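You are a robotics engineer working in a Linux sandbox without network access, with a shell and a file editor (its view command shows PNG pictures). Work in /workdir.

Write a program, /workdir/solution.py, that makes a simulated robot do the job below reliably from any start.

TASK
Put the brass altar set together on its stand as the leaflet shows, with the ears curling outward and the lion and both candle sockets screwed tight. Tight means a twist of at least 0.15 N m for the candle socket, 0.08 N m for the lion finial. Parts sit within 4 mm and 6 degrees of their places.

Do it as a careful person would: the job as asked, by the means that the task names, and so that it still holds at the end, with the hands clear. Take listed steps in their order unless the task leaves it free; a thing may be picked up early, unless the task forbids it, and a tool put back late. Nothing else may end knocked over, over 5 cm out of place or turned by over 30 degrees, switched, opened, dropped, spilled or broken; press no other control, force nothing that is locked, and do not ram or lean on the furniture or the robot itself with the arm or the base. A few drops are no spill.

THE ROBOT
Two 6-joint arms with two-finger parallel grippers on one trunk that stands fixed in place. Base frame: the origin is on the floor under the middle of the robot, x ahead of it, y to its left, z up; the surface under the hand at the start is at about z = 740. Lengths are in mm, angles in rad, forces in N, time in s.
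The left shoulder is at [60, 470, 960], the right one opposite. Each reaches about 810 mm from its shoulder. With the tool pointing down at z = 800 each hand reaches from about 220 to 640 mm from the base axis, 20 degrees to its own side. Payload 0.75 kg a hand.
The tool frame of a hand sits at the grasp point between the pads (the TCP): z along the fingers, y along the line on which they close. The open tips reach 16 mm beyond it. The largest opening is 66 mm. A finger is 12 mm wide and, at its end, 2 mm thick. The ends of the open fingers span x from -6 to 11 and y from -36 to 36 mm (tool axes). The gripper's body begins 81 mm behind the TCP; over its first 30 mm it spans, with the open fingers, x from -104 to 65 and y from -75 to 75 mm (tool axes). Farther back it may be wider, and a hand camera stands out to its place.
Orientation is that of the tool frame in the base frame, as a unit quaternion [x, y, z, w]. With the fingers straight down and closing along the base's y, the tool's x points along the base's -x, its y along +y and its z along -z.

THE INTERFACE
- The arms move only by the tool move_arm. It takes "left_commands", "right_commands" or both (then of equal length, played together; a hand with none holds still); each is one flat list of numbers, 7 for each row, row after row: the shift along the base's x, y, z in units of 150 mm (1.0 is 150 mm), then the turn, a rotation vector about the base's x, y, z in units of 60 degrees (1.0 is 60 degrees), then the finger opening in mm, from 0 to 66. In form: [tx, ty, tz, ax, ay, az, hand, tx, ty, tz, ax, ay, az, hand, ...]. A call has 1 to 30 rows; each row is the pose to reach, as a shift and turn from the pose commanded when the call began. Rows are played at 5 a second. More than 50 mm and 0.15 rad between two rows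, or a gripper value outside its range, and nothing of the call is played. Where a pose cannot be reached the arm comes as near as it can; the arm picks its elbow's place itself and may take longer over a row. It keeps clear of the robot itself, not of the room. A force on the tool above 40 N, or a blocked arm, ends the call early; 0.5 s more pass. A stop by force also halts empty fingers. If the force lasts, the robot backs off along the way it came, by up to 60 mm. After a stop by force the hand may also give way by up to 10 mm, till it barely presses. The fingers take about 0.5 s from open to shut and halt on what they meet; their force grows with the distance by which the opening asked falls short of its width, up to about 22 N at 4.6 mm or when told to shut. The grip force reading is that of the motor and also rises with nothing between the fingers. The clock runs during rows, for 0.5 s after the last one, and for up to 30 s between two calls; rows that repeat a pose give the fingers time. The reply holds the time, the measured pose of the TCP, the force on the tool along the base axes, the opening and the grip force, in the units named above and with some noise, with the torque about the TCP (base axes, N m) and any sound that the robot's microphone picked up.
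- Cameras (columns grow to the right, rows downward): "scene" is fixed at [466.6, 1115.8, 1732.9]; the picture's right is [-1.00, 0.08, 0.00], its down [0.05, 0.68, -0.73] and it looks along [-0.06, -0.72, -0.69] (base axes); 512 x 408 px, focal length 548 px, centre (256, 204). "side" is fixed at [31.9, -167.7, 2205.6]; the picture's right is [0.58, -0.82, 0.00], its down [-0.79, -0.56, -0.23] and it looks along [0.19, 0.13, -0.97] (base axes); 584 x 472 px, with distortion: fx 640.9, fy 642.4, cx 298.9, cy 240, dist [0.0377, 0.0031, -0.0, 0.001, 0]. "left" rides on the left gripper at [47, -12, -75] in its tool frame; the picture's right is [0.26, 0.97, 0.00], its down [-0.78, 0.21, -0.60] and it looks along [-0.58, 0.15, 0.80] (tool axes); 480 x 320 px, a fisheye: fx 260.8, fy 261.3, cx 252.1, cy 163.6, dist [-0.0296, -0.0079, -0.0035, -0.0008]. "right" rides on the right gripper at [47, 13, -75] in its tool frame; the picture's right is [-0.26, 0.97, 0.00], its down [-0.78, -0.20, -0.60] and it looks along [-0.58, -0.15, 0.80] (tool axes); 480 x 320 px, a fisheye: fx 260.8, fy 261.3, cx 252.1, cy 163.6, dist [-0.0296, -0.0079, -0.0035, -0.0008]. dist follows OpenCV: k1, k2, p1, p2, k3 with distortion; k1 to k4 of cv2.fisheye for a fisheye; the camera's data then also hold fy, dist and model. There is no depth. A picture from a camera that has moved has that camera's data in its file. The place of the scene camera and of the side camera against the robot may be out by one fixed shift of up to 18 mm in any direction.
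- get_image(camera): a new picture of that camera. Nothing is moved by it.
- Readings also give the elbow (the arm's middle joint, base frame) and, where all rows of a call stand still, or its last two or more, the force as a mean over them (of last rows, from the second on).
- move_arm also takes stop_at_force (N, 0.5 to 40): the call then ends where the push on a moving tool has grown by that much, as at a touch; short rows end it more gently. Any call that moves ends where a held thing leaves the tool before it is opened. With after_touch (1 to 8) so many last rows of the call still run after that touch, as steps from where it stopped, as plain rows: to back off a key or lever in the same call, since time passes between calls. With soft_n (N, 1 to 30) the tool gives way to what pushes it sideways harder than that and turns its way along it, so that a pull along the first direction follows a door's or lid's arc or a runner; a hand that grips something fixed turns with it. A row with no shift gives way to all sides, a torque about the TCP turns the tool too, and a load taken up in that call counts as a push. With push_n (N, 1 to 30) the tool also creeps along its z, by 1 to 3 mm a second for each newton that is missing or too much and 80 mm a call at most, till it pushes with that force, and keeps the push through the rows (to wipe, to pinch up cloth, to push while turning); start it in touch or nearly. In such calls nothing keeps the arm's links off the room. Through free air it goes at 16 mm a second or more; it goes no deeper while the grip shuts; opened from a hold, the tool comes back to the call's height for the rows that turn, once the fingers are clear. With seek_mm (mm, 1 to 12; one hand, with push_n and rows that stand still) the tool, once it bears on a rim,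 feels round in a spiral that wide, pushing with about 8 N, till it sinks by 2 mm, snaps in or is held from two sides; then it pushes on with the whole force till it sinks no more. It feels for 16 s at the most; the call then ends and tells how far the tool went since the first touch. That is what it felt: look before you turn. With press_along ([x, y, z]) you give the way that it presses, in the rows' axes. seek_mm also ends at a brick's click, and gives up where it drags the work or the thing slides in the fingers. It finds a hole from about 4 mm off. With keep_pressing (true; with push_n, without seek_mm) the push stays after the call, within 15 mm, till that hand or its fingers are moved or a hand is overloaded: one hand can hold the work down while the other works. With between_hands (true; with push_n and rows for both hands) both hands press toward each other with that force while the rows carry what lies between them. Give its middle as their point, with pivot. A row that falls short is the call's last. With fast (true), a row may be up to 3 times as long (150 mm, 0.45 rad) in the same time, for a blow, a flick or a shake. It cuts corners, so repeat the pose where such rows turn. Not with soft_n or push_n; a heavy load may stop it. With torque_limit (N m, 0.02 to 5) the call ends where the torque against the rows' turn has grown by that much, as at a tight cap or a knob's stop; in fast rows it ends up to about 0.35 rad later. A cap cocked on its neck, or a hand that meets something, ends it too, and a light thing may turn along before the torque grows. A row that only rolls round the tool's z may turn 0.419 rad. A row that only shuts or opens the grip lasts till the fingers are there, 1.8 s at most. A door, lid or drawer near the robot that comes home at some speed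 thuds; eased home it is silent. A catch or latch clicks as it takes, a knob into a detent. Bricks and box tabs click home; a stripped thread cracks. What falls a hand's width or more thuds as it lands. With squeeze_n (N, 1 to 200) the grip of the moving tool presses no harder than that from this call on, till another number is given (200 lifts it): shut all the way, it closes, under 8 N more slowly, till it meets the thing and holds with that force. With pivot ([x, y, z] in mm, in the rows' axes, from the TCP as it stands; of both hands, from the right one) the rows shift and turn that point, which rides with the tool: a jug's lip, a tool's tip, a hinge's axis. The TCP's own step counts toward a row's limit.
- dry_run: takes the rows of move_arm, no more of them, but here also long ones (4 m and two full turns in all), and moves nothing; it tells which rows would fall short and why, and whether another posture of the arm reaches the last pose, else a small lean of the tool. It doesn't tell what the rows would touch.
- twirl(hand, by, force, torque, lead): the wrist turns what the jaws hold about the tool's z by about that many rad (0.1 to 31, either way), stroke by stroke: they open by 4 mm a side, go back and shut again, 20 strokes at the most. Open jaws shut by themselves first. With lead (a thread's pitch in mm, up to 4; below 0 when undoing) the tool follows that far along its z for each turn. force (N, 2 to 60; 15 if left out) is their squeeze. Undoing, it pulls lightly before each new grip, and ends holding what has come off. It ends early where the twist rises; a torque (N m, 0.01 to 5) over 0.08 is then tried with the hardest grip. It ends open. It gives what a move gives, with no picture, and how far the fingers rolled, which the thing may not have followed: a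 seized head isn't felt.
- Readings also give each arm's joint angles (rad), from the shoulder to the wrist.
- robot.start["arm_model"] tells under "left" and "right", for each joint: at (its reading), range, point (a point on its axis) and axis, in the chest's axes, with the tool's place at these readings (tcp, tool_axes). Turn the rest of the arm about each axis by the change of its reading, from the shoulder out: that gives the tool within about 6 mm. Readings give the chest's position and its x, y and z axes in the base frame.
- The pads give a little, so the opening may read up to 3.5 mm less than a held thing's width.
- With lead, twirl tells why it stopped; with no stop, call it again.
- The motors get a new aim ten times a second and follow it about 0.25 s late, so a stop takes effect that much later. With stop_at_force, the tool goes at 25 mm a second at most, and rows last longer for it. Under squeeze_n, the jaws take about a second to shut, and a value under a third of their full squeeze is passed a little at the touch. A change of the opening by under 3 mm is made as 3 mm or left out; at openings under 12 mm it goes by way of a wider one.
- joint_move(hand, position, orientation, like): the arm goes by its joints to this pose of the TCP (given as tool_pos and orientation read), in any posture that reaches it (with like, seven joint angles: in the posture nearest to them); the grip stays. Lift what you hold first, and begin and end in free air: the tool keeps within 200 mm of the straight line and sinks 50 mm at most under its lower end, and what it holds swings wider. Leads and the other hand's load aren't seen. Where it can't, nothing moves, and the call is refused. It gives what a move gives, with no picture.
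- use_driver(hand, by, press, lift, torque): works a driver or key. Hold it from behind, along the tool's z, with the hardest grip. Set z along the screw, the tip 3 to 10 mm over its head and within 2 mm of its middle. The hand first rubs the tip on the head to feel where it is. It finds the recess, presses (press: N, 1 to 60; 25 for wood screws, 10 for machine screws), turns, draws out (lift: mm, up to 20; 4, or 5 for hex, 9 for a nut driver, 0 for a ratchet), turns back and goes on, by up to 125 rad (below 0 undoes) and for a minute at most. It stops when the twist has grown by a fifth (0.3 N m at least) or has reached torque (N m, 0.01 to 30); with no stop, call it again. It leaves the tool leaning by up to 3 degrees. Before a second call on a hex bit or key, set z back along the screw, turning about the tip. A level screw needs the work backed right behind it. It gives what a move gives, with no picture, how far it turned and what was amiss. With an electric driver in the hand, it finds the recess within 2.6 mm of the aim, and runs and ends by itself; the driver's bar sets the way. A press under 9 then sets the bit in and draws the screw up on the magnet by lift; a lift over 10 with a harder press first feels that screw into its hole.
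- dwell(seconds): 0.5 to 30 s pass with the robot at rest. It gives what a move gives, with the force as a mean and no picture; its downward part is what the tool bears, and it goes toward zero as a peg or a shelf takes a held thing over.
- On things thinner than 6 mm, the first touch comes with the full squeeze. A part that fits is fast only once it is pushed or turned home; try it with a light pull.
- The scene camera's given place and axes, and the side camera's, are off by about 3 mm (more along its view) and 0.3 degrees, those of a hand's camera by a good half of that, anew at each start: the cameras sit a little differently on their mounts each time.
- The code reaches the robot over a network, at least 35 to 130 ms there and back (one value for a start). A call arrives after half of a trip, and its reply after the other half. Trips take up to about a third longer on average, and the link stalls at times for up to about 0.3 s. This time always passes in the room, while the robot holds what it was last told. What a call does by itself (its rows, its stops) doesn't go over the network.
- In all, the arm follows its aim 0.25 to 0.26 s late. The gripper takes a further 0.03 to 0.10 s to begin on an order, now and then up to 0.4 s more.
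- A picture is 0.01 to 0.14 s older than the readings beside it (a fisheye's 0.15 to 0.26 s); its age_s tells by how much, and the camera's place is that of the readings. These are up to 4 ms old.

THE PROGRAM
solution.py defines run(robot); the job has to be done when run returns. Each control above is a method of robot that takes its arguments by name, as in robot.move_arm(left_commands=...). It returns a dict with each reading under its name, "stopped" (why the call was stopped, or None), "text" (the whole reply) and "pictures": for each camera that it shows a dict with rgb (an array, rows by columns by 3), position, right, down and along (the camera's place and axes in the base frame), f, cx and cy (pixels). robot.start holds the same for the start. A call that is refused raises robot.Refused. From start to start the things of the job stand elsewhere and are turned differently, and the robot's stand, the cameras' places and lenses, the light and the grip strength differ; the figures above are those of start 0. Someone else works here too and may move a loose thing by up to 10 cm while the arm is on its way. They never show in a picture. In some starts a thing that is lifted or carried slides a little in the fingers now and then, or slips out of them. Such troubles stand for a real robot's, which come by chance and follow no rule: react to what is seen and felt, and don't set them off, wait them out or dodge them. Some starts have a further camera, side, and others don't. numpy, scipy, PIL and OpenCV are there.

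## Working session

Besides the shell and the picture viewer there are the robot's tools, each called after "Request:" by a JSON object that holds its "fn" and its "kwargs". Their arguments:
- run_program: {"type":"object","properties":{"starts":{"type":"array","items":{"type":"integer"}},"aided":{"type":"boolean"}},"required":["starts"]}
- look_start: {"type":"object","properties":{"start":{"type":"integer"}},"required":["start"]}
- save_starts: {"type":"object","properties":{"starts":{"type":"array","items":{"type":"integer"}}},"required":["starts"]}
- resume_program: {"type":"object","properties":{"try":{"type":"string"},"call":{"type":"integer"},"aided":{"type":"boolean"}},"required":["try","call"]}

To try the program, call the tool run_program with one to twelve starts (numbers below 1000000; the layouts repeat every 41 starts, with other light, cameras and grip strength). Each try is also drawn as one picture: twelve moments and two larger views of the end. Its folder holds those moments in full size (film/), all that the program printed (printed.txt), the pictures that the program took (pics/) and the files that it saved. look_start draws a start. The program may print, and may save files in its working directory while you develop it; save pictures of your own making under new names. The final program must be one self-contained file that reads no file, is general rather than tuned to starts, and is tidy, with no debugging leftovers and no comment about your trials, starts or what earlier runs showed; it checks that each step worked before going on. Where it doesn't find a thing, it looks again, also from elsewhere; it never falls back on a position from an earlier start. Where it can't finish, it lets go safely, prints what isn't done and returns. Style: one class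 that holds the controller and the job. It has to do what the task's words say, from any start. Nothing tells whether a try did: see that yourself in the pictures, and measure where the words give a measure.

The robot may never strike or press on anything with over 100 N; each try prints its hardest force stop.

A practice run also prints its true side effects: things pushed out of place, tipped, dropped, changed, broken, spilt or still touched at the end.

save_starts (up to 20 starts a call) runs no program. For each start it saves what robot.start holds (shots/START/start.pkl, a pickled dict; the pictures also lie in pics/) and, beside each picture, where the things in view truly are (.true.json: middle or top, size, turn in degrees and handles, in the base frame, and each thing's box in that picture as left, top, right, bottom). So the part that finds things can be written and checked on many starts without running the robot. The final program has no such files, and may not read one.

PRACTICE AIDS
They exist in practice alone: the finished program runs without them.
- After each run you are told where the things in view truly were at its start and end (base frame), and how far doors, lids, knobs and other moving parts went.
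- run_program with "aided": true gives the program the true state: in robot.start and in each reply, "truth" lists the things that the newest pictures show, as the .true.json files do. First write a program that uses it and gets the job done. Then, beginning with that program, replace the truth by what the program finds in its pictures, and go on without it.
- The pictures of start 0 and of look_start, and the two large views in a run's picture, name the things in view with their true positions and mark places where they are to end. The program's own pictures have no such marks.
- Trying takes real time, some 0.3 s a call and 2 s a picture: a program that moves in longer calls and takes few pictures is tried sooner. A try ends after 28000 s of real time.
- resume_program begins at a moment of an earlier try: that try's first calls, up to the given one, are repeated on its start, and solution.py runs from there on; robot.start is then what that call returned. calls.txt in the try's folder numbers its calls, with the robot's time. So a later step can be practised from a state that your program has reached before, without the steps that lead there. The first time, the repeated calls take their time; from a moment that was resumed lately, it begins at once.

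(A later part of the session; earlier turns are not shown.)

```bash
cd /workdir && wc -l src/*.py && cat src/a_geom.py src/b_see.py
```

```text
   243 src/a_geom.py
   162 src/b_see.py
   141 src/c_arm.py
   156 src/d_parts.py
   516 src/e_job.py
   295 src/f_plan.py
   486 src/g_work.py
  1999 total
"""Puts the brass altar set together on its stand.

The hand cameras find the parts by their outlines. Every picture also goes into one Kalman filter that holds the
parts' poses and the errors of both arms, so that a held part can be brought to its seat within a millimetre.
Lengths are in mm and angles in rad. A twist is three turns followed by three shifts.
"""
import itertools
from types import SimpleNamespace as Rec

import cv2
import numpy as np
from scipy import ndimage
from scipy.linalg import block_diag
from scipy.spatial.distance import cdist
from scipy.spatial.transform import Rotation

DEG = np.pi / 180
UP = np.array([0.0, 0.0, 1.0])
TABLE_Z = 740.0
HANDS = ("left", "right")


# ---------------------------------------------------------------- poses and cameras

def length(v):
    return np.linalg.norm(v, axis=-1)


def unit(v):
    return v / (length(v)[..., None] + 1e-12)


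def cross(a, b):
    return np.stack([a[..., 1] * b[..., 2] - a[..., 2] * b[..., 1], a[..., 2] * b[..., 0] - a[..., 0] * b[..., 2],
                     a[..., 0] * b[..., 1] - a[..., 1] * b[..., 0]], -1)


def pose(shift=(0, 0, 0), turn=(0, 0, 0)):
    """4 x 4 poses from shifts and rotation vectors."""
    shift, turn = np.broadcast_arrays(np.asarray(shift, float), np.asarray(turn, float))
    T = np.zeros(shift.shape[:-1] + (4, 4))
    T[..., :3, :3] = Rotation.from_rotvec(np.array(turn).reshape(-1, 3)).as_matrix().reshape(shift.shape + (3,))
    T[..., :3, 3], T[..., 3, 3] = shift, 1
    return T


def at(x=0.0, y=0.0, z=0.0, yaw=0.0):
    x, y, z, yaw = np.broadcast_arrays(x, y, z, yaw)
    return pose(np.stack([x, y, z], -1), yaw[..., None] * UP)


def nudge(twist):
    return pose(twist[..., 3:], twist[..., :3])


def twist_of(T):
    turn = Rotation.from_matrix(T[..., :3, :3].reshape(-1, 3, 3)).as_rotvec()
    return np.concatenate([turn.reshape(T.shape[:-2] + (3,)), T[..., :3, 3]], -1)


def inverse(T):
    out = np.zeros(T.shape)
    out[..., :3, :3] = np.swapaxes(T[..., :3, :3], -1, -2)
    out[..., :3, 3] = -(out[..., :3, :3] @ T[..., :3, 3:])[..., 0]
    out[..., 3, 3] = 1
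    return out


def carry(T, points):
    """Points moved by a pose, or the same points moved by each of many poses."""
    shift = T[:3, 3] if T.ndim == 2 else T[..., None, :3, 3]
    return np.asarray(points, float) @ np.swapaxes(T[..., :3, :3], -1, -2) + shift


def about(frame, move):
    """A move that is given in a frame, as a move in the frame's parent."""
    return frame @ move @ inverse(frame)


def between(A, B, share):
    """Poses on the straight way from A to B."""
    turn = twist_of(B @ inverse(A))[:3]
    share = np.asarray(share, float)[..., None]
    return pose(A[:3, 3] + share * (B[:3, 3] - A[:3, 3]), share * turn) @ pose(-A[:3, 3]) @ A


def adjoint(T):
    """Takes a twist from the frame T to its parent frame."""
    A = np.zeros((6, 6))
    A[:3, :3] = A[3:, 3:] = T[:3, :3]
    A[3:, :3] = cross(T[:3, 3], T[:3, :3].T).T
    return A


def righted(T):
    """The pose after the smallest turn that sets its z upright."""
    axis = cross(T[:3, 2], UP)
    return about(pose(T[:3, 3]), pose(turn=unit(axis) * lean_of(T))) @ T


def lean_of(T):
    return np.arccos(np.clip(T[..., 2, 2], -1, 1))


def yaw_of(T):
    return np.arctan2(T[..., 1, 0], T[..., 0, 0])


def wrap(angle, period=2 * np.pi):
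    return (angle + period / 2) % period - period / 2


def ramp(value, least, easy):
    """A cost that grows from 0 where a value is easy to 4 at its least, and is endless below that."""
    square = np.maximum((easy - value) / (easy - least), 0) ** 2
    return np.where(square > 1, np.inf, square + 3 * (square * square) ** 2)


def raised(T, height, back=0.0):
    """Poses moved up, and back along their own z."""
    return at(z=height) @ T @ at(z=-back)


def spread(turn, shift):
    """The sizes of a twist's six parts, from one or three turns in degrees and one or three shifts."""
    return np.r_[np.broadcast_to(turn, 3) * DEG, np.broadcast_to(shift, 3)]


def project(cam, X):
    """Fisheye pixels of points in the camera's frame."""
    r = np.hypot(X[..., 0], X[..., 1]) + 1e-9
    t = np.minimum(np.arctan2(r, X[..., 2]), 1.45)
    s, k = t * t, cam.dist
    gain = t * (1 + s * (k[0] + s * (k[1] + s * (k[2] + s * k[3])))) / r
    return X[..., :2] * gain[..., None] * cam.f + cam.c


# ---------------------------------------------------------------- meshes

OTHER, BRASS, WOOD, RED, PINE, DARK, TEAL, STEEL = range(8)


def loft(rings, stuff, place=np.eye(4), capped=True):
    """A surface through rings of points that run anticlockwise about the way from the first to the last."""
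    rings = np.array(rings, float)
    if capped:
        rings = np.concatenate([0 * rings[:1] + rings[0].mean(0), rings, 0 * rings[:1] + rings[-1].mean(0)])
    return carry(place, rings), np.broadcast_to(stuff, len(rings) - 1)


def circle(r, z, n=36):
    a = np.arange(n) * 2 * np.pi / n
    return np.c_[r * np.cos(a), r * np.sin(a), np.full(n, z)]


def oblong(a, b, z, corner=None):
    signs = [(1, 1), (-1, 1), (-1, -1), (1, -1)]
    if corner is None:
        return [(sx * a, sy * b, z) for sx, sy in signs]
    return [(sx * (a - corner) + corner * np.cos(t), sy * (b - corner) + corner * np.sin(t), z)
            for i, (sx, sy) in enumerate(signs) for t in (i + np.linspace(0, 1, 6)) * np.pi / 2]


def turned(profile, stuff=BRASS, n=36, place=np.eye(4), capped=True):
    return loft([circle(r, z, n) for r, z in profile], stuff, place, capped)


def boxy(rings, stuff=BRASS, place=np.eye(4), capped=True):
    return loft([oblong(*ring) for ring in rings], stuff, place, capped)


def blob(centre, radii, lean=0.0):
    place = pose(centre, (0, lean * DEG, 0)) @ np.diag([*radii, 1])
    return turned([(np.sin(t), -np.cos(t)) for t in np.linspace(0, np.pi, 11)], n=16, place=place, capped=False)


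def mesh(pieces):
    """Faces and edges of some lofts."""
    points, quads, edges, stuff = [], [], [], []
    for rings, bands in pieces:
        k, n = rings.shape[:2]
        v = sum(map(len, points)) + np.arange(k * n).reshape(k, n)
        f = sum(map(len, quads)) + np.arange((k - 1) * n).reshape(k - 1, n)
        w = np.roll(v, -1, 1)
        points.append(rings.reshape(-1, 3))
        quads.append(np.stack([v[:-1], w[:-1], w[1:], v[1:]], -1).reshape(-1, 4))
        edges.append(np.stack([v[1:-1], w[1:-1], f[:-1], f[1:]], -1).reshape(-1, 4))
        edges.append(np.stack([v[:-1], v[1:], np.roll(f, 1, 1), f], -1).reshape(-1, 4))
        stuff.append(np.repeat(bands, n))
    V, Q, E = np.concatenate(points), np.concatenate(quads), np.concatenate(edges)
    N = unit(cross(V[Q[:, 2]] - V[Q[:, 0]], V[Q[:, 3]] - V[Q[:, 1]]))
    E = E[length(V[E[:, 0]] - V[E[:, 1]]) > 1e-6]
    middle = (V.min(0) + V.max(0)) / 2
    return Rec(V=V, Q=Q, E=E, N=N, offset=(N * V[Q].mean(1)).sum(1), stuff=np.concatenate(stuff),
               crease=(N[E[:, 2]] * N[E[:, 3]]).sum(1) < 0.6, middle=middle, radius=length(V - middle).max())


def first_hit(bodies, dirs):
    """Distance and stuff of what rays from the camera meet first. Bodies are (mesh, pose in the camera's frame)."""
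    depth, stuff = np.full(len(dirs), np.inf), np.zeros(len(dirs), int)
    for m, T in bodies:
        middle = carry(T, m.middle)
        gap = middle @ middle - m.radius ** 2
        near = np.flatnonzero(dirs @ middle > np.sqrt(gap)) if gap > 0 else np.arange(len(dirs))
        if not len(near):
            continue
        eye = inverse(T)[:3, 3]
        height = m.offset - m.N @ eye
        front = np.flatnonzero(height < 0)
        corners = (m.V - eye)[m.Q[front]]
        walls = unit(cross(np.roll(corners, -1, 1), corners)).astype(np.float32)
        local = (dirs[near] @ T[:3, :3]).astype(np.float32)
        inside = local @ walls[:, 0].T >= -1e-7
        inside &= local @ walls[:, 2].T >= -1e-7
        ray, face = np.nonzero(inside)
        keep = ((local[ray] * walls[face, 1]).sum(1) >= -1e-7) & ((local[ray] * walls[face, 3]).sum(1) >= -1e-7)
        ray, face = near[ray[keep]], front[face[keep]]
        t = height[face] / np.minimum((dirs[ray] @ T[:3, :3] * m.N[face]).sum(1), -1e-6)
        np.minimum.at(depth, ray, t)
        won = t <= depth[ray]
        stuff[ray[won]] = m.stuff[face[won]]
    return depth, stuff


def edge_points(m, T, step):
    """Points, about step radians apart, on the outline and creases of a mesh at the pose T in the camera's frame."""
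    eye = inverse(T)[:3, 3]
    front = m.N @ eye > m.offset
    one, two = front[m.E[:, 2]], front[m.E[:, 3]]
    E = m.E[(one != two) | (m.crease & one)]
    a, along = m.V[E[:, 0]], m.V[E[:, 1]] - m.V[E[:, 0]]
    sight = a + along / 2 - eye
    span = length(cross(along, unit(sight))) / np.maximum(length(sight), 30) + 1e-9
    ends = np.cumsum(span)
    marks = np.arange(step / 2, span.sum(), step)
    i = np.minimum(np.searchsorted(ends, marks), len(ends) - 1)
    share = 1 - (ends[i] - marks) / span[i]
    E, x = E[i], a[i] + share[:, None] * along[i]
    inner = np.where(front[E[:, 2]], E[:, 2], E[:, 3])
    outer = E[:, 2] + E[:, 3] - inner
    normal = unit(cross(along[i], x - eye))
    normal *= np.sign((normal * (x - m.V[m.Q[inner]].mean(1))).sum(1) + 1e-12)[:, None]
    return Rec(x=x, normal=normal, outline=~front[outer], inner=m.stuff[inner], outer=m.stuff[outer])
from a_geom import *


# ---------------------------------------------------------------- outlines in pictures

def stuff_maps(colour):
    """How much each pixel looks like each stuff, judged by its hue and brightness. Brass passes for pine, too."""
    def step(x):
        return 0.5 + 0.5 * np.tanh(x / 2)

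    level, green, bright = np.log(colour + 12), colour[..., 1], colour.max(2)
    red, blue = level[..., 0] - level[..., 1], level[..., 2] - level[..., 1]
    table = (red < -0.12) & (blue > -0.15) & (green > 70)
    cast = np.median(blue[table]) if table.sum() > 2000 else 0.0
    sure = np.clip((bright - 15) / 35, 0.2, 1)  # the hue of a dark pixel is mostly grain
    red, blue = (red + 1.2 * cast) * sure, (blue - cast) * sure
    yellow = step((-blue - 0.19) / 0.04)
    pine = yellow * step((blue + 0.46) / 0.03) * step((red - 0.07) / 0.025) * step((205 - green) / 8)
    plain = 1 - yellow
    shine = plain * step((green - 238) / 5)
    teal = plain * step((-red - 0.15) / 0.03) * step((bright - 45) / 5)
    crimson = plain * step((red - 0.56) / 0.05)
    dark = (plain - teal) * step((62 - bright) / 5) * step((0.12 - red) / 0.03)
    wood = np.maximum(plain - crimson - dark, 0) * step((red - 0.02) / 0.04) * step((190 - green) / 20)
    maps = {BRASS: yellow - pine + 0.7 * shine, WOOD: wood, RED: crimson, PINE: yellow, DARK: dark, TEAL: teal}
    return np.array([maps.get(stuff, 0 * red) * 255 for stuff in range(8)]).astype(np.uint8)


def read_camera(picture):
    """A hand camera's picture with its lens, its given pose, and what each pixel seems to show."""
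    u, _, vt = np.linalg.svd(np.array([picture["right"], picture["down"], picture["along"]], float).T)
    given = pose(picture["position"])
    given[:3, :3] = u @ vt
    colour = cv2.GaussianBlur(np.asarray(picture["rgb"], np.float32), (0, 0), 0.6)
    black = cv2.morphologyEx((colour.max(2) < 5).astype(np.uint8), cv2.MORPH_OPEN, np.ones((5, 5)))
    return Rec(given=given, f=np.array([picture["f"], picture["fy"]], float), dist=picture["dist"], colour=colour,
               c=np.array([picture["cx"], picture["cy"]], float) - 0.5, stuff=stuff_maps(colour),
               valid=255 * cv2.erode(1 - black, np.ones((7, 7)), borderValue=0))


def sample(image, uv):
    """Bilinear values of an image at an array of pixels."""
    flat = uv.reshape(-1, 2).astype(np.float32)
    count = len(flat)
    flat = np.resize(flat, (count // 1024 + 1, 1024, 2))
    out = cv2.remap(image, flat, None, cv2.INTER_LINEAR, borderMode=cv2.BORDER_REPLICATE)
    return out.reshape(-1, *image.shape[2:])[:count].reshape(uv.shape[:-1] + image.shape[2:])


def stuff_at(cam, stuff, uv):
    """How much the pixels look like the stuff that is named for each."""
    rows = cam.stuff.shape[1]
    spots = np.stack([uv[..., 0], np.clip(uv[..., 1], 0, rows - 1) + rows * np.asarray(stuff)], -1)
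    return sample(cam.stuff.reshape(-1, cam.stuff.shape[2]), spots) / 255


def open_at(cam, uv):
    """Whether the pixels are in the picture and show something else than the dark robot."""
    return (sample(cam.valid, uv) == 255) & (stuff_at(cam, DARK, uv) < 0.5)


def some(rows, keep):
    return Rec(**{key: value[keep] for key, value in vars(rows).items()})


def visible_edges(cam, bodies, wanted, spacing=3.0):
    """The edge points of the wanted bodies that the camera should see, with the stuff on both of their sides."""
    found = []
    for index in wanted:
        m, T = bodies[index]
        middle = carry(T, m.middle)
        far = length(middle)
        if far < m.radius or np.arccos(middle[2] / far) - np.arcsin(m.radius / far) < 1.05:
            e = edge_points(m, T, spacing / cam.f[0])
            e.body, e.X, e.M = np.full(len(e.x), index), carry(T, e.x), e.normal @ T[:3, :3].T
            found.append(vars(e))
    if not found:
        return None
    e = Rec(**{key: np.concatenate([f[key] for f in found]) for key in found[0]})
    e.uv = project(cam, e.X)
    e = some(e, (sample(cam.valid, e.uv) == 255) & (e.X[:, 2] > 5))
    e.size = length(e.X) / cam.f[0]
    depth, behind = first_hit(bodies, unit(e.X + e.M * (e.size * np.where(e.outline, 1.0, 0.2))[:, None]))
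    e.outer = np.where(e.outline, behind, e.outer)
    e.step = project(cam, e.X + e.M * e.size[:, None]) - e.uv
    e.marked = (e.inner != e.outer) & (e.inner != STEEL)
    e = some(e, depth > length(e.X) - 1.0)
    return e if len(e.x) else None


def find_edges(cam, e, reach, lenient):
    """Looks across each edge point for the picture's edges: their offsets in pixels and how well they suit.
    An edge between other colours than were expected still counts by the lenient share."""
    offsets = np.arange(-reach - 2.5, reach + 2.6, 0.5)
    line = e.uv[:, None] + offsets[:, None] * e.step[:, None]
    along = unit(e.step)[:, None, ::-1] * [-1, 1]
    colour = sum(sample(cam.colour, line + k * along) for k in (-1.2, 0, 1.2)) / 3
    own = stuff_at(cam, e.inner[:, None], line)
    change = length(colour[:, 6:-4] - colour[:, 4:-6])
    strength = change / (12 + 0.12 * colour[:, 5:-5].mean(2))
    within, beyond = np.maximum(own[:, :-10], own[:, 2:-8]), np.minimum(own[:, 10:], own[:, 8:-2])
    suits = np.where(e.marked[:, None], np.clip(within - beyond, lenient, 1), max(lenient, 0.4))
    dark = stuff_at(cam, DARK, line)
    suits = suits * np.where(((e.inner != DARK) & (e.outer != DARK))[:, None], 1 - 0.9 * dark[:, 10:], 1)
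    score = suits * strength ** 2 / (strength ** 2 + 0.25) * (sample(cam.valid, line[:, 5:-5]) == 255)
    before, here, after = change[:, :-2], change[:, 1:-1], change[:, 2:]
    score = score[:, 1:-1] * ((here > before) & (here >= after))
    exact = offsets[6:-6] + 0.25 * (before - after) / np.minimum(before - 2 * here + after, -1e-3)
    best = np.argsort(-score, axis=1)[:, :4]
    e.scores = np.take_along_axis(score, best, 1)
    e.offsets = np.where(e.scores > 0, np.take_along_axis(exact, best, 1), 99.0)
    return e


def match(e, moved, sigma):
    """For each edge point, moved by so many pixels, the offset to its edge in the picture and the trust in it."""
    odds = e.scores * np.exp(-0.5 * ((e.offsets - moved[:, None]) / sigma[:, None]) ** 2)
    total = odds.sum(1) + 1e-9
    return (odds * e.offsets).sum(1) / total, (odds * e.scores).sum(1) / (total + 0.12)


def support(cam, shape, T):
    """How well a picture bears out a mesh at a pose: the mean log odds, against chance, that it has its edges there."""
    e = visible_edges(cam, [(shape, inverse(cam.T) @ T)] + cam.bodies, [0], 2.0)
    if e is None:
        return 0.0
    find_edges(cam, e, 8, 0.3)
    near = (e.scores * np.exp(-0.5 * (e.offsets / 0.9) ** 2)).max(1)
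    return np.log((near + 0.08) / (0.14 * e.scores.sum(1) + 0.08)).sum() / max(len(near), 30)


def contrast(cam, e, poses, gap):
    """For poses of a body in the camera's frame: the sum over its outline of its stuff inside less its stuff
    outside, and how many points of the outline are open to view."""
    inside, outside = (project(cam, carry(poses, e.x + e.normal * side)) for side in (-(min(gap, 3.0) + gap) / 2, gap))
    seen = open_at(cam, inside) & (sample(cam.valid, outside) == 255)
    return ((stuff_at(cam, e.inner, inside) - stuff_at(cam, e.inner, outside)) * seen).sum(-1), seen.sum(-1)


def best_pose(cams, shape, T, frame, reach, rng, rounds=4, tries=250):
    """The pose of a mesh, within a reach of twists in a frame, whose outline suits the pictures best; its score."""
    score = 0.0
    for k in range(rounds):
        twists = rng.uniform(-1, 1, (tries, 6)) * reach * 0.45 ** k
        twists[0] = 0
        poses = about(frame, nudge(twists)) @ T
        lever = length(carry(T, shape.middle) - frame[:3, 3]) + shape.radius / 2
        coarse = (reach[:3].max() * lever + reach[3:].max()) * 0.45 ** k / 6
        total, seen, count = 0.0, 0.0, 0
        for cam in cams:
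            back = inverse(cam.T)
            e = visible_edges(cam, [(shape, back @ T)] + cam.bodies, [0], 4.0)
            if e is not None and e.marked.sum() > 5:
                e = some(e, np.flatnonzero(e.marked)[::e.marked.sum() // 70 + 1])
                gain, points = contrast(cam, e, back @ poses, max(coarse, 1.5 * np.median(e.size)))
                total, seen, count = total + gain, seen + points, count + len(e.x)
        if not count:
            return T, 0.0
        scores = total / np.maximum(seen, 0.7 * np.max(seen) + 10)
        T, score = poses[scores.argmax()], scores.max()
        frame = about(frame, nudge(twists[scores.argmax()])) @ frame
    return T, score
```

```bash
cd /workdir && cat src/c_arm.py src/d_parts.py
```

```text
from a_geom import *


# ---------------------------------------------------------------- the arms

SHOULDER = {"left": at(60, 470, 960), "right": at(60, -470, 960)}
SENSE = {"left": np.array([-1, 1, 1, -1, 1, -1]), "right": np.ones(6)}  # makes both arms' joints turn alike
JOINTS = [0, 1, 3, 4, 5, 6]  # the readings that belong to a joint
LINKS = np.array([(0, 0, 0), (0, 0, 0), (59.55, 0, 300), (0, 0, 200), (0, 0, 100), (0, 0, 199.7)])
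AXES = [2, 1, 1, 2, 1, 2]
LOWER = np.array([-3.054, -1.815, 0.2, -3.054, -1.832, -3.054])
UPPER = np.array([3.054, 1.221, 3.106, 3.054, 2.199, 3.054])
ROOMY = np.array([(-160, -90, 34, -160, 12, -165), (160, 66, 160, 160, 116, 165)]) * DEG  # for the ways between
MARGINS = np.array([[(5, 5, 12, 5, 5, 5), (20, 20, 36, 25, 20, 25)],  # the least and the easy way to each range's ends
                    [(5, 0.8, 20, 5, 3, 5), (20, 7, 35, 25, 15, 25)]]) * DEG
MASSES = [(1, 0.79, (21, 0, 227)), (2, 0.32, (0, 0, 106)), (3, 0.41, (0, 0, 51)), (4, 0.12, (-11, 0, 47)),
          (5, 0.59, (-23, 0, -91))]  # link, kg, centre
SAG = np.array([0, 0.165, 0.17, 0.55, 0.39, 0.1]) * DEG  # how far a joint gives for each N m
SHOULDER_LIMIT = 12.2  # N m of weight that the shoulder's motor just lifts
DOWN = pose(turn=(0, np.pi, 0))

# Balls (x, y, z, radius) round the gripper, a finger with its pad at y = 0, and the links.
GRIPPER_BALLS = np.array(
    [(x, y, -97, 21) for x in (-14, 10) for y in range(-56, 57, 28)]
    + [(x, y, z, 19) for x in (-88, -64, -42) for y in (-9, 9) for z in (-98, -120)]
    + [(x, y, -82, 17) for x in (36, 50) for y in (-14, 14)]
    + [(0, 0, z, 40) for z in (-135, -165, -200)], float)
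FINGER_BALLS = np.array(
    [(x, 1.2, 14.5, 1.7) for x in (0, 4, 8)] + [(x, 3, 7, 3.2) for x in (-2, 8)] + [(x, 5, -2, 4.5) for x in (-4, 9)]
    + [(x, 8.5, -14, 6.5) for x in (-6, 9)] + [(x, 13, -30, 9) for x in (-9, 10)]
    + [(x, 16, -49, 12) for x in (-11, 4, 19)] + [(x, 18, -68, 12) for x in (-5, 7)], float)
LINK_BALLS = [(1, np.array([(0, 0, 150, 45), (0, 0, 220, 45), (20, 0, 290, 50)], float)),
              (2, np.array([(0, 0, z, 36) for z in range(0, 300, 40)], float))]

# Joint angles of the right arm; the left arm's are their mirror image.
SURVEY = np.array([(-30, 10, 100, 40, 115, -15), (-5, -5, 110, 20, 85, -10), (-5, 20, 70, 5, 115, -65),
                   (10, 25, 65, 0, 100, -65), (5, -25, 125, -10, 70, -60), (50, -35, 130, -40, 75, -55),
                   (60, 25, 70, 5, 85, 45), (45, 20, 80, 30, 70, 55), (45, -10, 115, 15, 70, 35)]) * DEG
REST = np.array([-10, -48, 118, 0, 100, 0]) * DEG
MIRROR = {"left": np.array([-1, 1, 1, -1, 1, -1]), "right": np.ones(6)}


def frames(base, q):
    """The six links' poses for joint angles (or rows of them); the last is the tool's."""
    out, T = [], base
    for offset, axis, angle in zip(LINKS, AXES, np.moveaxis(np.asarray(q, float), -1, 0)):
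        step = np.zeros(angle.shape + (4, 4))
        i, j = (axis + 1) % 3, (axis + 2) % 3
        step[..., i, i] = step[..., j, j] = np.cos(angle)
        step[..., j, i], step[..., i, j] = np.sin(angle), -np.sin(angle)
        step[..., axis, axis], step[..., :3, 3], step[..., 3, 3] = 1, offset, 1
        T = T @ step
        out.append(T)
    return out


def joints_for(T, flip):
    """Joint angles for tool poses in the shoulder's frame, with the wrist bent one way (1) or the other (-1)."""
    wrist = T[..., :3, 3] - LINKS[5, 2] * T[..., :3, 2]
    upper, fore, crook = length(LINKS[2]), LINKS[3, 2] + LINKS[4, 2], np.arctan2(LINKS[2, 0], LINKS[2, 2])
    cosine = (length(wrist) ** 2 - upper ** 2 - fore ** 2) / (2 * upper * fore)
    bend = np.arccos(np.clip(cosine, -1, 1))
    waist = np.arctan2(wrist[..., 1], wrist[..., 0])
    shoulder = (np.arctan2(length(wrist[..., :2]), wrist[..., 2]) - crook
                - np.arctan2(fore * np.sin(bend), upper + fore * np.cos(bend)))
    slope = shoulder + bend + crook
    x = np.stack([np.cos(waist) * np.cos(slope), np.sin(waist) * np.cos(slope), -np.sin(slope)], -1)
    y = np.stack([-np.sin(waist), np.cos(waist), 0 * waist], -1)
    M = np.stack([x, y, cross(x, y)], -2) @ T[..., :3, :3]
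    return np.stack([waist, shoulder, bend + crook, np.arctan2(flip * M[..., 1, 2], flip * M[..., 0, 2]),
                     flip * np.arccos(np.clip(M[..., 2, 2], -1, 1)),
                     np.arctan2(flip * M[..., 2, 1], -flip * M[..., 2, 0])], -1)


def wrist_lead(q):
    """How far the wrist is in front of the shoulder's upright axis."""
    return 300 * (np.sin(q[..., 1]) + np.sin(q[..., 1] + q[..., 2])) + LINKS[2, 0] * np.cos(q[..., 1])


def joint_twists(links):
    """The twist in the base frame that each joint gives, as columns."""
    axes = np.array([T[:3, axis] for T, axis in zip(links, AXES)])
    return np.c_[axes, cross(np.array([T[:3, 3] for T in links]), axes)].T


def weight_torques(q, load):
    """The torques (N m) of the arm's weight and of a load (kg) at the tool."""
    links = frames(np.eye(4), q)
    torques = np.zeros(np.shape(q))
    for link, kg, centre in MASSES + [(5, load, (0, 0, 0))]:
        spot = links[link][..., :3, :3] @ centre + links[link][..., :3, 3]
        for j in range(link + 1):
            moment = cross(spot - links[j][..., :3, 3], -9.81e-3 * kg * UP)
            torques[..., j] += (moment * links[j][..., :3, AXES[j]]).sum(-1)
    return torques


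def friction_band(torques):
    """How far each joint trails its aim when it slides."""
    return (np.array([0.25, 0.18, 0.28, 0.16, 0.14, 0.26]) + [0, 0.08, 0.06, 0, 0.05, 0] * abs(torques)) * DEG


def finger_balls(gap):
    one = FINGER_BALLS + [0, gap / 2, 0, 0]
    return np.r_[one, one * [1, -1, 1, 1]]


def solid(a, b, z0, z1, corner=0.0, x=0.0, y=0.0):
    """An upright box with rounded corners: its pose, half sizes and corner radius."""
    return at(x, y, (z0 + z1) / 2), np.array([a, b, (z1 - z0) / 2]), corner


def drum(r, z0, z1, x=0.0, y=0.0):
    return solid(r, r, z0, z1, r, x, y)


def placed(solids, T):
    return [(T @ place, half, corner) for place, half, corner in solids]


ROBOT_SOLIDS = [solid(200, 604, 798, 834, x=-16), solid(140, 350, 834, 1500, x=-60),
                drum(62, 834, 1010, 60, 470), drum(62, 834, 1010, 60, -470)]


def clearance(T, balls, solids, cap=40.0):
    """For each pose, the least distance (up to cap) between balls that ride on it and the solids."""
    shape, T = T.shape[:-2], T.reshape(-1, 4, 4)
    least = np.full(len(T), cap)
    middle = (balls[:, :3].min(0) + balls[:, :3].max(0)) / 2
    radius = (length(balls[:, :3] - middle) + balls[:, 3]).max()
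    centres = T[:, :3, :3] @ middle + T[:, :3, 3]
    for place, half, corner in solids:
        back = inverse(place)
        near = np.flatnonzero(length(np.maximum(abs(carry(back, centres)) - half, 0)) < radius + least)
        if len(near):
            x, y, z = np.moveaxis(abs((back @ T[near])[:, :3] @ np.c_[balls[:, :3], np.ones(len(balls))].T), 1, 0)
            x, y, z = x - (half[0] - corner), y - (half[1] - corner), z - half[2]
            flat = np.hypot(np.maximum(x, 0), np.maximum(y, 0)) + np.minimum(np.maximum(x, y), 0) - corner
            far = np.hypot(np.maximum(flat, 0), np.maximum(z, 0)) + np.minimum(np.maximum(flat, z), 0)
            least[near] = np.minimum(least[near], (far - balls[:, 3]).min(1))
    return least.reshape(shape)
from c_arm import *


# ---------------------------------------------------------------- the parts

def bored(profile, bore=4.6, n=36):
    top = profile[-1][1]
    return turned([(bore, 0)] + profile + [(bore, top), (bore - 0.8, top - 1)], n=n)


def grips(point, width, pitches, yaws=(0,), bite=6.0, cost=0.0):
    """Tool poses in a part's frame that pinch it level at a point, which lies bite beyond the TCP."""
    return [Rec(T=at(*point, yaw * DEG) @ pose(turn=(0, -pitch * DEG, 0)) @ DOWN @ at(-2.5, 0, -bite),
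                point=np.array(point, float), width=width, cost=cost + 0.5 * (pitch * DEG) ** 2)
            for pitch in pitches for yaw in yaws]


def opening_for(width):
    return min(width + 16, 66)


def lying(shape, dip=0.0, roll=0.0):
    """A part's pose on its side over the origin, with its top dipping so many degrees."""
    T = pose(turn=(0, (90 + dip) * DEG, 0)) @ at(yaw=roll * DEG)
    points = carry(T, shape.V)
    return pose(-np.r_[(points.min(0) + points.max(0))[:2] / 2, points[:, 2].min()]) @ T


def part(pieces, solids, kg=0.0, turns=24, holds=(), sides=(), stands=True, thread=None, drags=()):
    """A kind of part. It looks the same after each of so many turns; sides are its ways to lie (dip, roll), and
    drags are holds that only serve to slide it along the table."""
    shape = mesh(pieces)
    holds = [hold for hold in holds if clearance(hold.T, GRIPPER_BALLS, solids) > 4]
    spots = np.r_[shape.V, shape.V[shape.Q].mean(1)]
    balls, apart = [], np.full(len(spots), np.inf)
    while len(balls) < 20 or apart.max() > 16 and len(balls) < 70:
        balls.append(np.r_[spots[apart.argmax()], 3.0])
        apart = np.minimum(apart, length(spots - balls[-1][:3]))
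    rests = [np.eye(4)] * stands + [lying(shape, *side) for side in sides]
    return Rec(mesh=shape, solids=solids, kg=kg, turns=turns, holds=holds, drags=holds + list(drags), thread=thread,
               balls=np.array(balls), rests=rests, footing=length(carry(rests[0], shape.V)[:, :2]).max())


def threaded(twist, press, height, width, bite, flats=None):
    """A part that is tight at a twist (N m). It is pressed down (N, at first and at most) and turned by a grip at a
    height, at best with the fingers on flats at these angles."""
    return Rec(twist=twist, press=press, flats=flats,
               holds=grips((0, 0, height), width, (0, 8, 15, 25, 35, 45, 55, -8, -15, -25, -35, -45), bite=bite))


STAND_FLOOR, STAND_TOP, STICK_X, ROD_TOP = 24.2, 31.0, 138.2, 163.8
EAR_BAND = [(-4.5, 0, 4.5, 0), (-4.5, 19.3, 4.5, 19.3), (-6.1, 19.9, 7, 19.4), (0, 38.5, 13.8, 35.6),
            (2.3, 45.7, 13.7, 45.7), (1.2, 57.2, 12.4, 56.9), (4.1, 69, 14.8, 65.8), (11.9, 82.4, 16.8, 70),
            (19.5, 84.7, 22.7, 67.7), (28.1, 82.2, 29.4, 72.9)]
FINGER_RINGS = [(-80.3, -14.1, 15.8, 7.9, 29), (-60.7, -16, 20.2, 6.4, 26.1), (-50.3, -23.8, 29.9, 6, 25.6),
                (-35.2, -19.1, 19.3, 4.9, 22.8), (-26.2, -16, 17.3, 4.1, 19.8), (16, -1.1, 8.8, 0, 1.5)]
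FINGERS = [mesh([loft([[(x1, s * y1, z), (x0, s * y1, z), (x0, s * y0, z), (x1, s * y0, z)][::s]
                       for z, x0, x1, y0, y1 in FINGER_RINGS], DARK)]) for s in (1, -1)]
ANY_PITCH = (-90, -75, -60, -45, -30, -15, 0, 15, 30, 45, 60, 75, 90)

KINDS = {
    "stand": part(
        [boxy([(1, 1, 11), (190, 58, 11), (190, 58, STAND_TOP), (175, 41, STAND_TOP)], WOOD, capped=False),
         boxy([(97, 54, STAND_TOP), (43.2, 32.2, STAND_TOP), (43.2, 32.2, STAND_FLOOR), (1, 1, STAND_FLOOR)],
              [WOOD, WOOD, RED], capped=False)]
        + [turned([(52, STAND_TOP), (37.4, STAND_TOP), (37.4, STAND_FLOOR), (1, STAND_FLOOR)], [WOOD, WOOD, RED], 48,
                  at(x), False) for x in (-STICK_X, STICK_X)],
        [solid(190, 58, 0, STAND_TOP)], turns=2),
    "rack": part([boxy([(100, 30, 0), (100, 30, 24)], PINE)], [solid(100, 30, 0, 24)], turns=2),
    "burner": part(
        [boxy([(41.1, 30.2, 0), (41.1, 30.2, 9)]),
         boxy([(29.9, 16.9, 34.8, 11.9), (42.2, 30.8, 36.6, 15.5), (50.6, 33.1, 53.4, 21), (52.8, 36.4, 62.8, 22.5),
               (49.6, 33.7, 73, 21.3), (38.5, 26.1, 87.7, 16.8), (38.6, 26.2, 97.3, 16.2), (40.2, 27.6, 100.9, 17.3),
               (40.6, 28, 102.6, 18.7), (35.9, 25, 102.7, 16.2), (34.8, 24.6, 86.4, 14.6)])]
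        + [boxy([(9, 7.8, 54.3), (9, 7.8, 76.9), (5.5, 4.7, 76.9), (5.5, 4.7, 60)], place=at(x)) for x in (-59.2, 59.2)]
        + [turned([(5.2, 9), (5.2, 35)], n=12, place=at(x, y)) for x in (-30, 30) for y in (-20, 20)],
        [solid(41, 30, 0, 40), solid(53, 36.5, 36, 78, 21), solid(41, 28, 78, 103, 16), solid(68, 8, 54, 77)],
        0.5, 2, grips((0, 0, 95), 56, (-55, -45, -30, -15, 0, 15, 30, 45, 55, 65), bite=6),
        drags=grips((37.5, 0, 95), 5, (-60, -50, -35, -20, 0, 20, 35, 50, 60), (90, 270), 9, 1.0)
        + grips((61, 0, 67), 16, (30, 45, 60, 75), (180,), 11, 1.0)),
    "ear": part(
        [loft([[(x1, 3.8, z1), (x0, 3.8, z0), (x0, -3.8, z0), (x1, -3.8, z1)] for x0, z0, x1, z1 in EAR_BAND], BRASS)],
        [solid(10, 4, 0, 66, x=4), solid(13, 4, 66, 85, x=16)],
        0.06, 1, grips((6.5, 0, 55), 7.5, ANY_PITCH, (0, 180), 8) + grips((10, 0, 69), 7.5, ANY_PITCH, (0, 180), 8, 0.7)
        + grips((3.5, 0, 27), 7.5, (-135, -110, -90, -70, 70, 90, 110, 135), (0, 180), 8, 0.3)
        + grips((7, 0, 52), 11.5, (-120, -105, -90, -75, -60, 60, 75, 90, 105, 120), (90, 270), 14, 1.5),
        [(0, 90), (0, -90)], stands=False),
    "lid": part(
        [boxy([(35, 23, 0, 14.8), (35, 23.5, 5.9, 13), (39.6, 27.2, 6, 17.3), (40.6, 28.1, 15.8, 18.6),
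               (35.4, 23.9, 20.3, 14.4), (27.4, 19.2, 28.4, 12), (13.2, 11.9, 33.9, 6.7)]),
         turned([(2.1, 30), (2.1, 42.6)], STEEL, 12)],
        [solid(41, 28, 0, 19, 16), solid(29, 20, 19, 33, 12), drum(3, 33, 43)],
        0.12, 2, grips((0, 0, 13.5), 56, (-45, -30, -15, 0, 15, 30, 45, 55), bite=12)
        + grips((0, 0, 40), 4, (-45, -30, 0, 30, 45, 60), range(0, 180, 20), 14, 2.0)),
    "lion": part(
        [turned([(3.5, 4), (3.8, 0), (13.8, 0), (13.8, 9.5)]), blob((-3.5, 0, 18.7), (12.1, 9, 7.8), 1.6),
         blob((3.4, 0, 25.5), (8.7, 8.6, 9.1)), blob((4.2, 0, 37.5), (9.5, 9.6, 11.5), -2.4),
         blob((12.5, 0, 36.9), (5.7, 5, 4.1)), blob((-12.5, 0, 28.6), (3.8, 3.7, 10.6))]
        + [blob((5.2, y, 48.1), (2.3, 2.3, 2.3)) for y in (-7.8, 7.8)]
        + [loft([circle(2.5, 9.5, 12) + (10.9, y, 0), circle(2.5, 27, 12) + (7.9, y, 0)], BRASS) for y in (-6.1, 6.1)],
        [drum(14, 0, 10), solid(17, 10, 10, 50, 9, x=1)],
        0.08, 1, grips((0, 0, 6), 27.6, (-135, -110, -90, -75, -60, -50, -40, -32, 32, 40, 50, 60, 75, 90, 110, 135),
                       (60, 75, 90, 105, 120, 240, 255, 270, 285, 300), 10)
        + grips((0, 0, 5.5), 26, (-45, -30, -15, 0, 15, 30, 45, 60), (-22.5, 22.5, 157.5, 202.5), 12.5),
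        [(7.5, 90), (7.5, -90)], thread=threaded(0.08, (11, 14), 5.5, 27, 12.5, np.array([-22.5, 22.5]) * DEG)),
    "foot": part(
        [turned([(35, 0), (36, 8.5), (32, 8.7), (32.5, 12.1), (27.2, 15.4), (19, 21.6), (12.6, 29.4), (12.2, 35.7),
                 (13.2, 37.6), (14.3, 40), (13.4, 41.8)], n=48), turned([(2.8, 38), (2.8, ROD_TOP)], STEEL, 16)],
        [drum(36, 0, 14), drum(22, 14, 24), drum(14.5, 24, 42), drum(3, 42, 164)],
        0.3, 24, grips((0, 0, 100), 6, ANY_PITCH, bite=8) + grips((0, 0, 37), 27, ANY_PITCH, bite=10), [(11.4, 0)]),
    "baluster": part(
        [bored([(13.4, 0), (14.7, 1.9), (17.5, 6.3), (19.8, 12.2), (20.5, 17.1), (19.2, 23.9), (16.8, 29.1),
                (12.6, 36.5), (11.9, 42.1), (12.5, 46)])],
        [drum(20.5, 0, 30), drum(14, 30, 46)],
        0.15, 24, grips((0, 0, 20), 41, ANY_PITCH, bite=8) + grips((0, 0, 41), 25, ANY_PITCH, bite=10), [(10, 0)]),
    "catcher": part(
        [bored([(11.9, 0), (19.6, 3), (31.1, 8.2), (42.4, 12.2), (42.7, 13.3), (30, 9.1), (18, 6), (10.2, 6.6),
                (10.4, 22.6), (12, 25.1), (12.6, 26)], n=48)],
        [drum(20, 0, 7), drum(43, 7, 13.5), drum(12.6, 13, 26)],
        0.12, 24, grips((0, 0, 20), 23, (-45, -30, -15, 0, 15, 30, 45, 55), bite=10)),
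    "sleeve": part(
        [bored([(12.4, 0), (12.5, 3.6), (9.2, 7.8), (9.8, 16.5), (11.9, 19.7), (9.1, 25.1), (10.3, 32.6),
                (11.8, 36.3), (12.5, 40)])],
        [drum(12.5, 0, 40)], 0.06, 24, grips((0, 0, 24), 23, ANY_PITCH, bite=8), [(0, 0)]),
    "socket": part(
        [turned([(12.4, 0), (13.4, 11.8), (12.3, 13.5), (13.1, 29.6), (15.2, 31.6), (15.6, 32), (10.3, 32),
                 (10.3, 15)])],
        [drum(13.5, 0, 29), drum(15.6, 29, 32)], 0.06, 24, grips((0, 0, 19), 27, ANY_PITCH, bite=9), [(-4, 0)],
        thread=threaded(0.15, (10, 28), 20, 28, 11)),
    "candle": part(
        [turned([(7.8, 0), (7.8, 65.6), (3.1, 71.9)], RED, 24)],
        [drum(8, 0, 76)], 0.015, 24, grips((0, 0, 48), 16, ANY_PITCH, bite=8), [(0, 0)]),
}
RACK_SLOTS = [("candle", -80), ("ear", -32.3), ("ear", 23.6), ("candle", 80)]
RACK_FLOOR = 5.0


def seats_on(stand):
    """The parts' places in the leaflet's order. A part enters its seat from rise above it, has some play there, and
    stays at rest above it until it is screwed down."""
    def seat(kind, base, T, rise, play, rest=0.0):
        seats.append(Rec(kind=kind, base=base, T=T, rise=rise, play=play, rest=rest, thing=None, done=False))
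        return seats[-1]

    seats, ground = [], Rec(thing=stand, base=None, done=True)
    burner = seat("burner", ground, at(z=STAND_FLOOR), 6.8, 1.5)
    for yaw in (0, np.pi):
        seat("ear", burner, at(yaw=yaw) @ at(59.2, 0, 58.8), 18.2, 0.8)
    seat("lion", seat("lid", burner, at(z=96.4), 6.2, 1.0), at(z=34.6), 8.0, 0.6, 6.2)
    feet = [seat("foot", ground, at(x, 0, STAND_FLOOR), 6.8, 1.0) for x in (-STICK_X, STICK_X)]
    for kind, z in (("baluster", 41.8), ("catcher", 87.8), ("sleeve", 113.8)):
        for foot in feet:
            seat(kind, foot, at(z=z), ROD_TOP - z, 0.8)
    for socket in [seat("socket", foot, at(z=153.8), ROD_TOP - 153.8, 0.6, 3.8) for foot in feet]:
        seat("candle", socket, at(z=15), 17, 1.2)
    return seats
```

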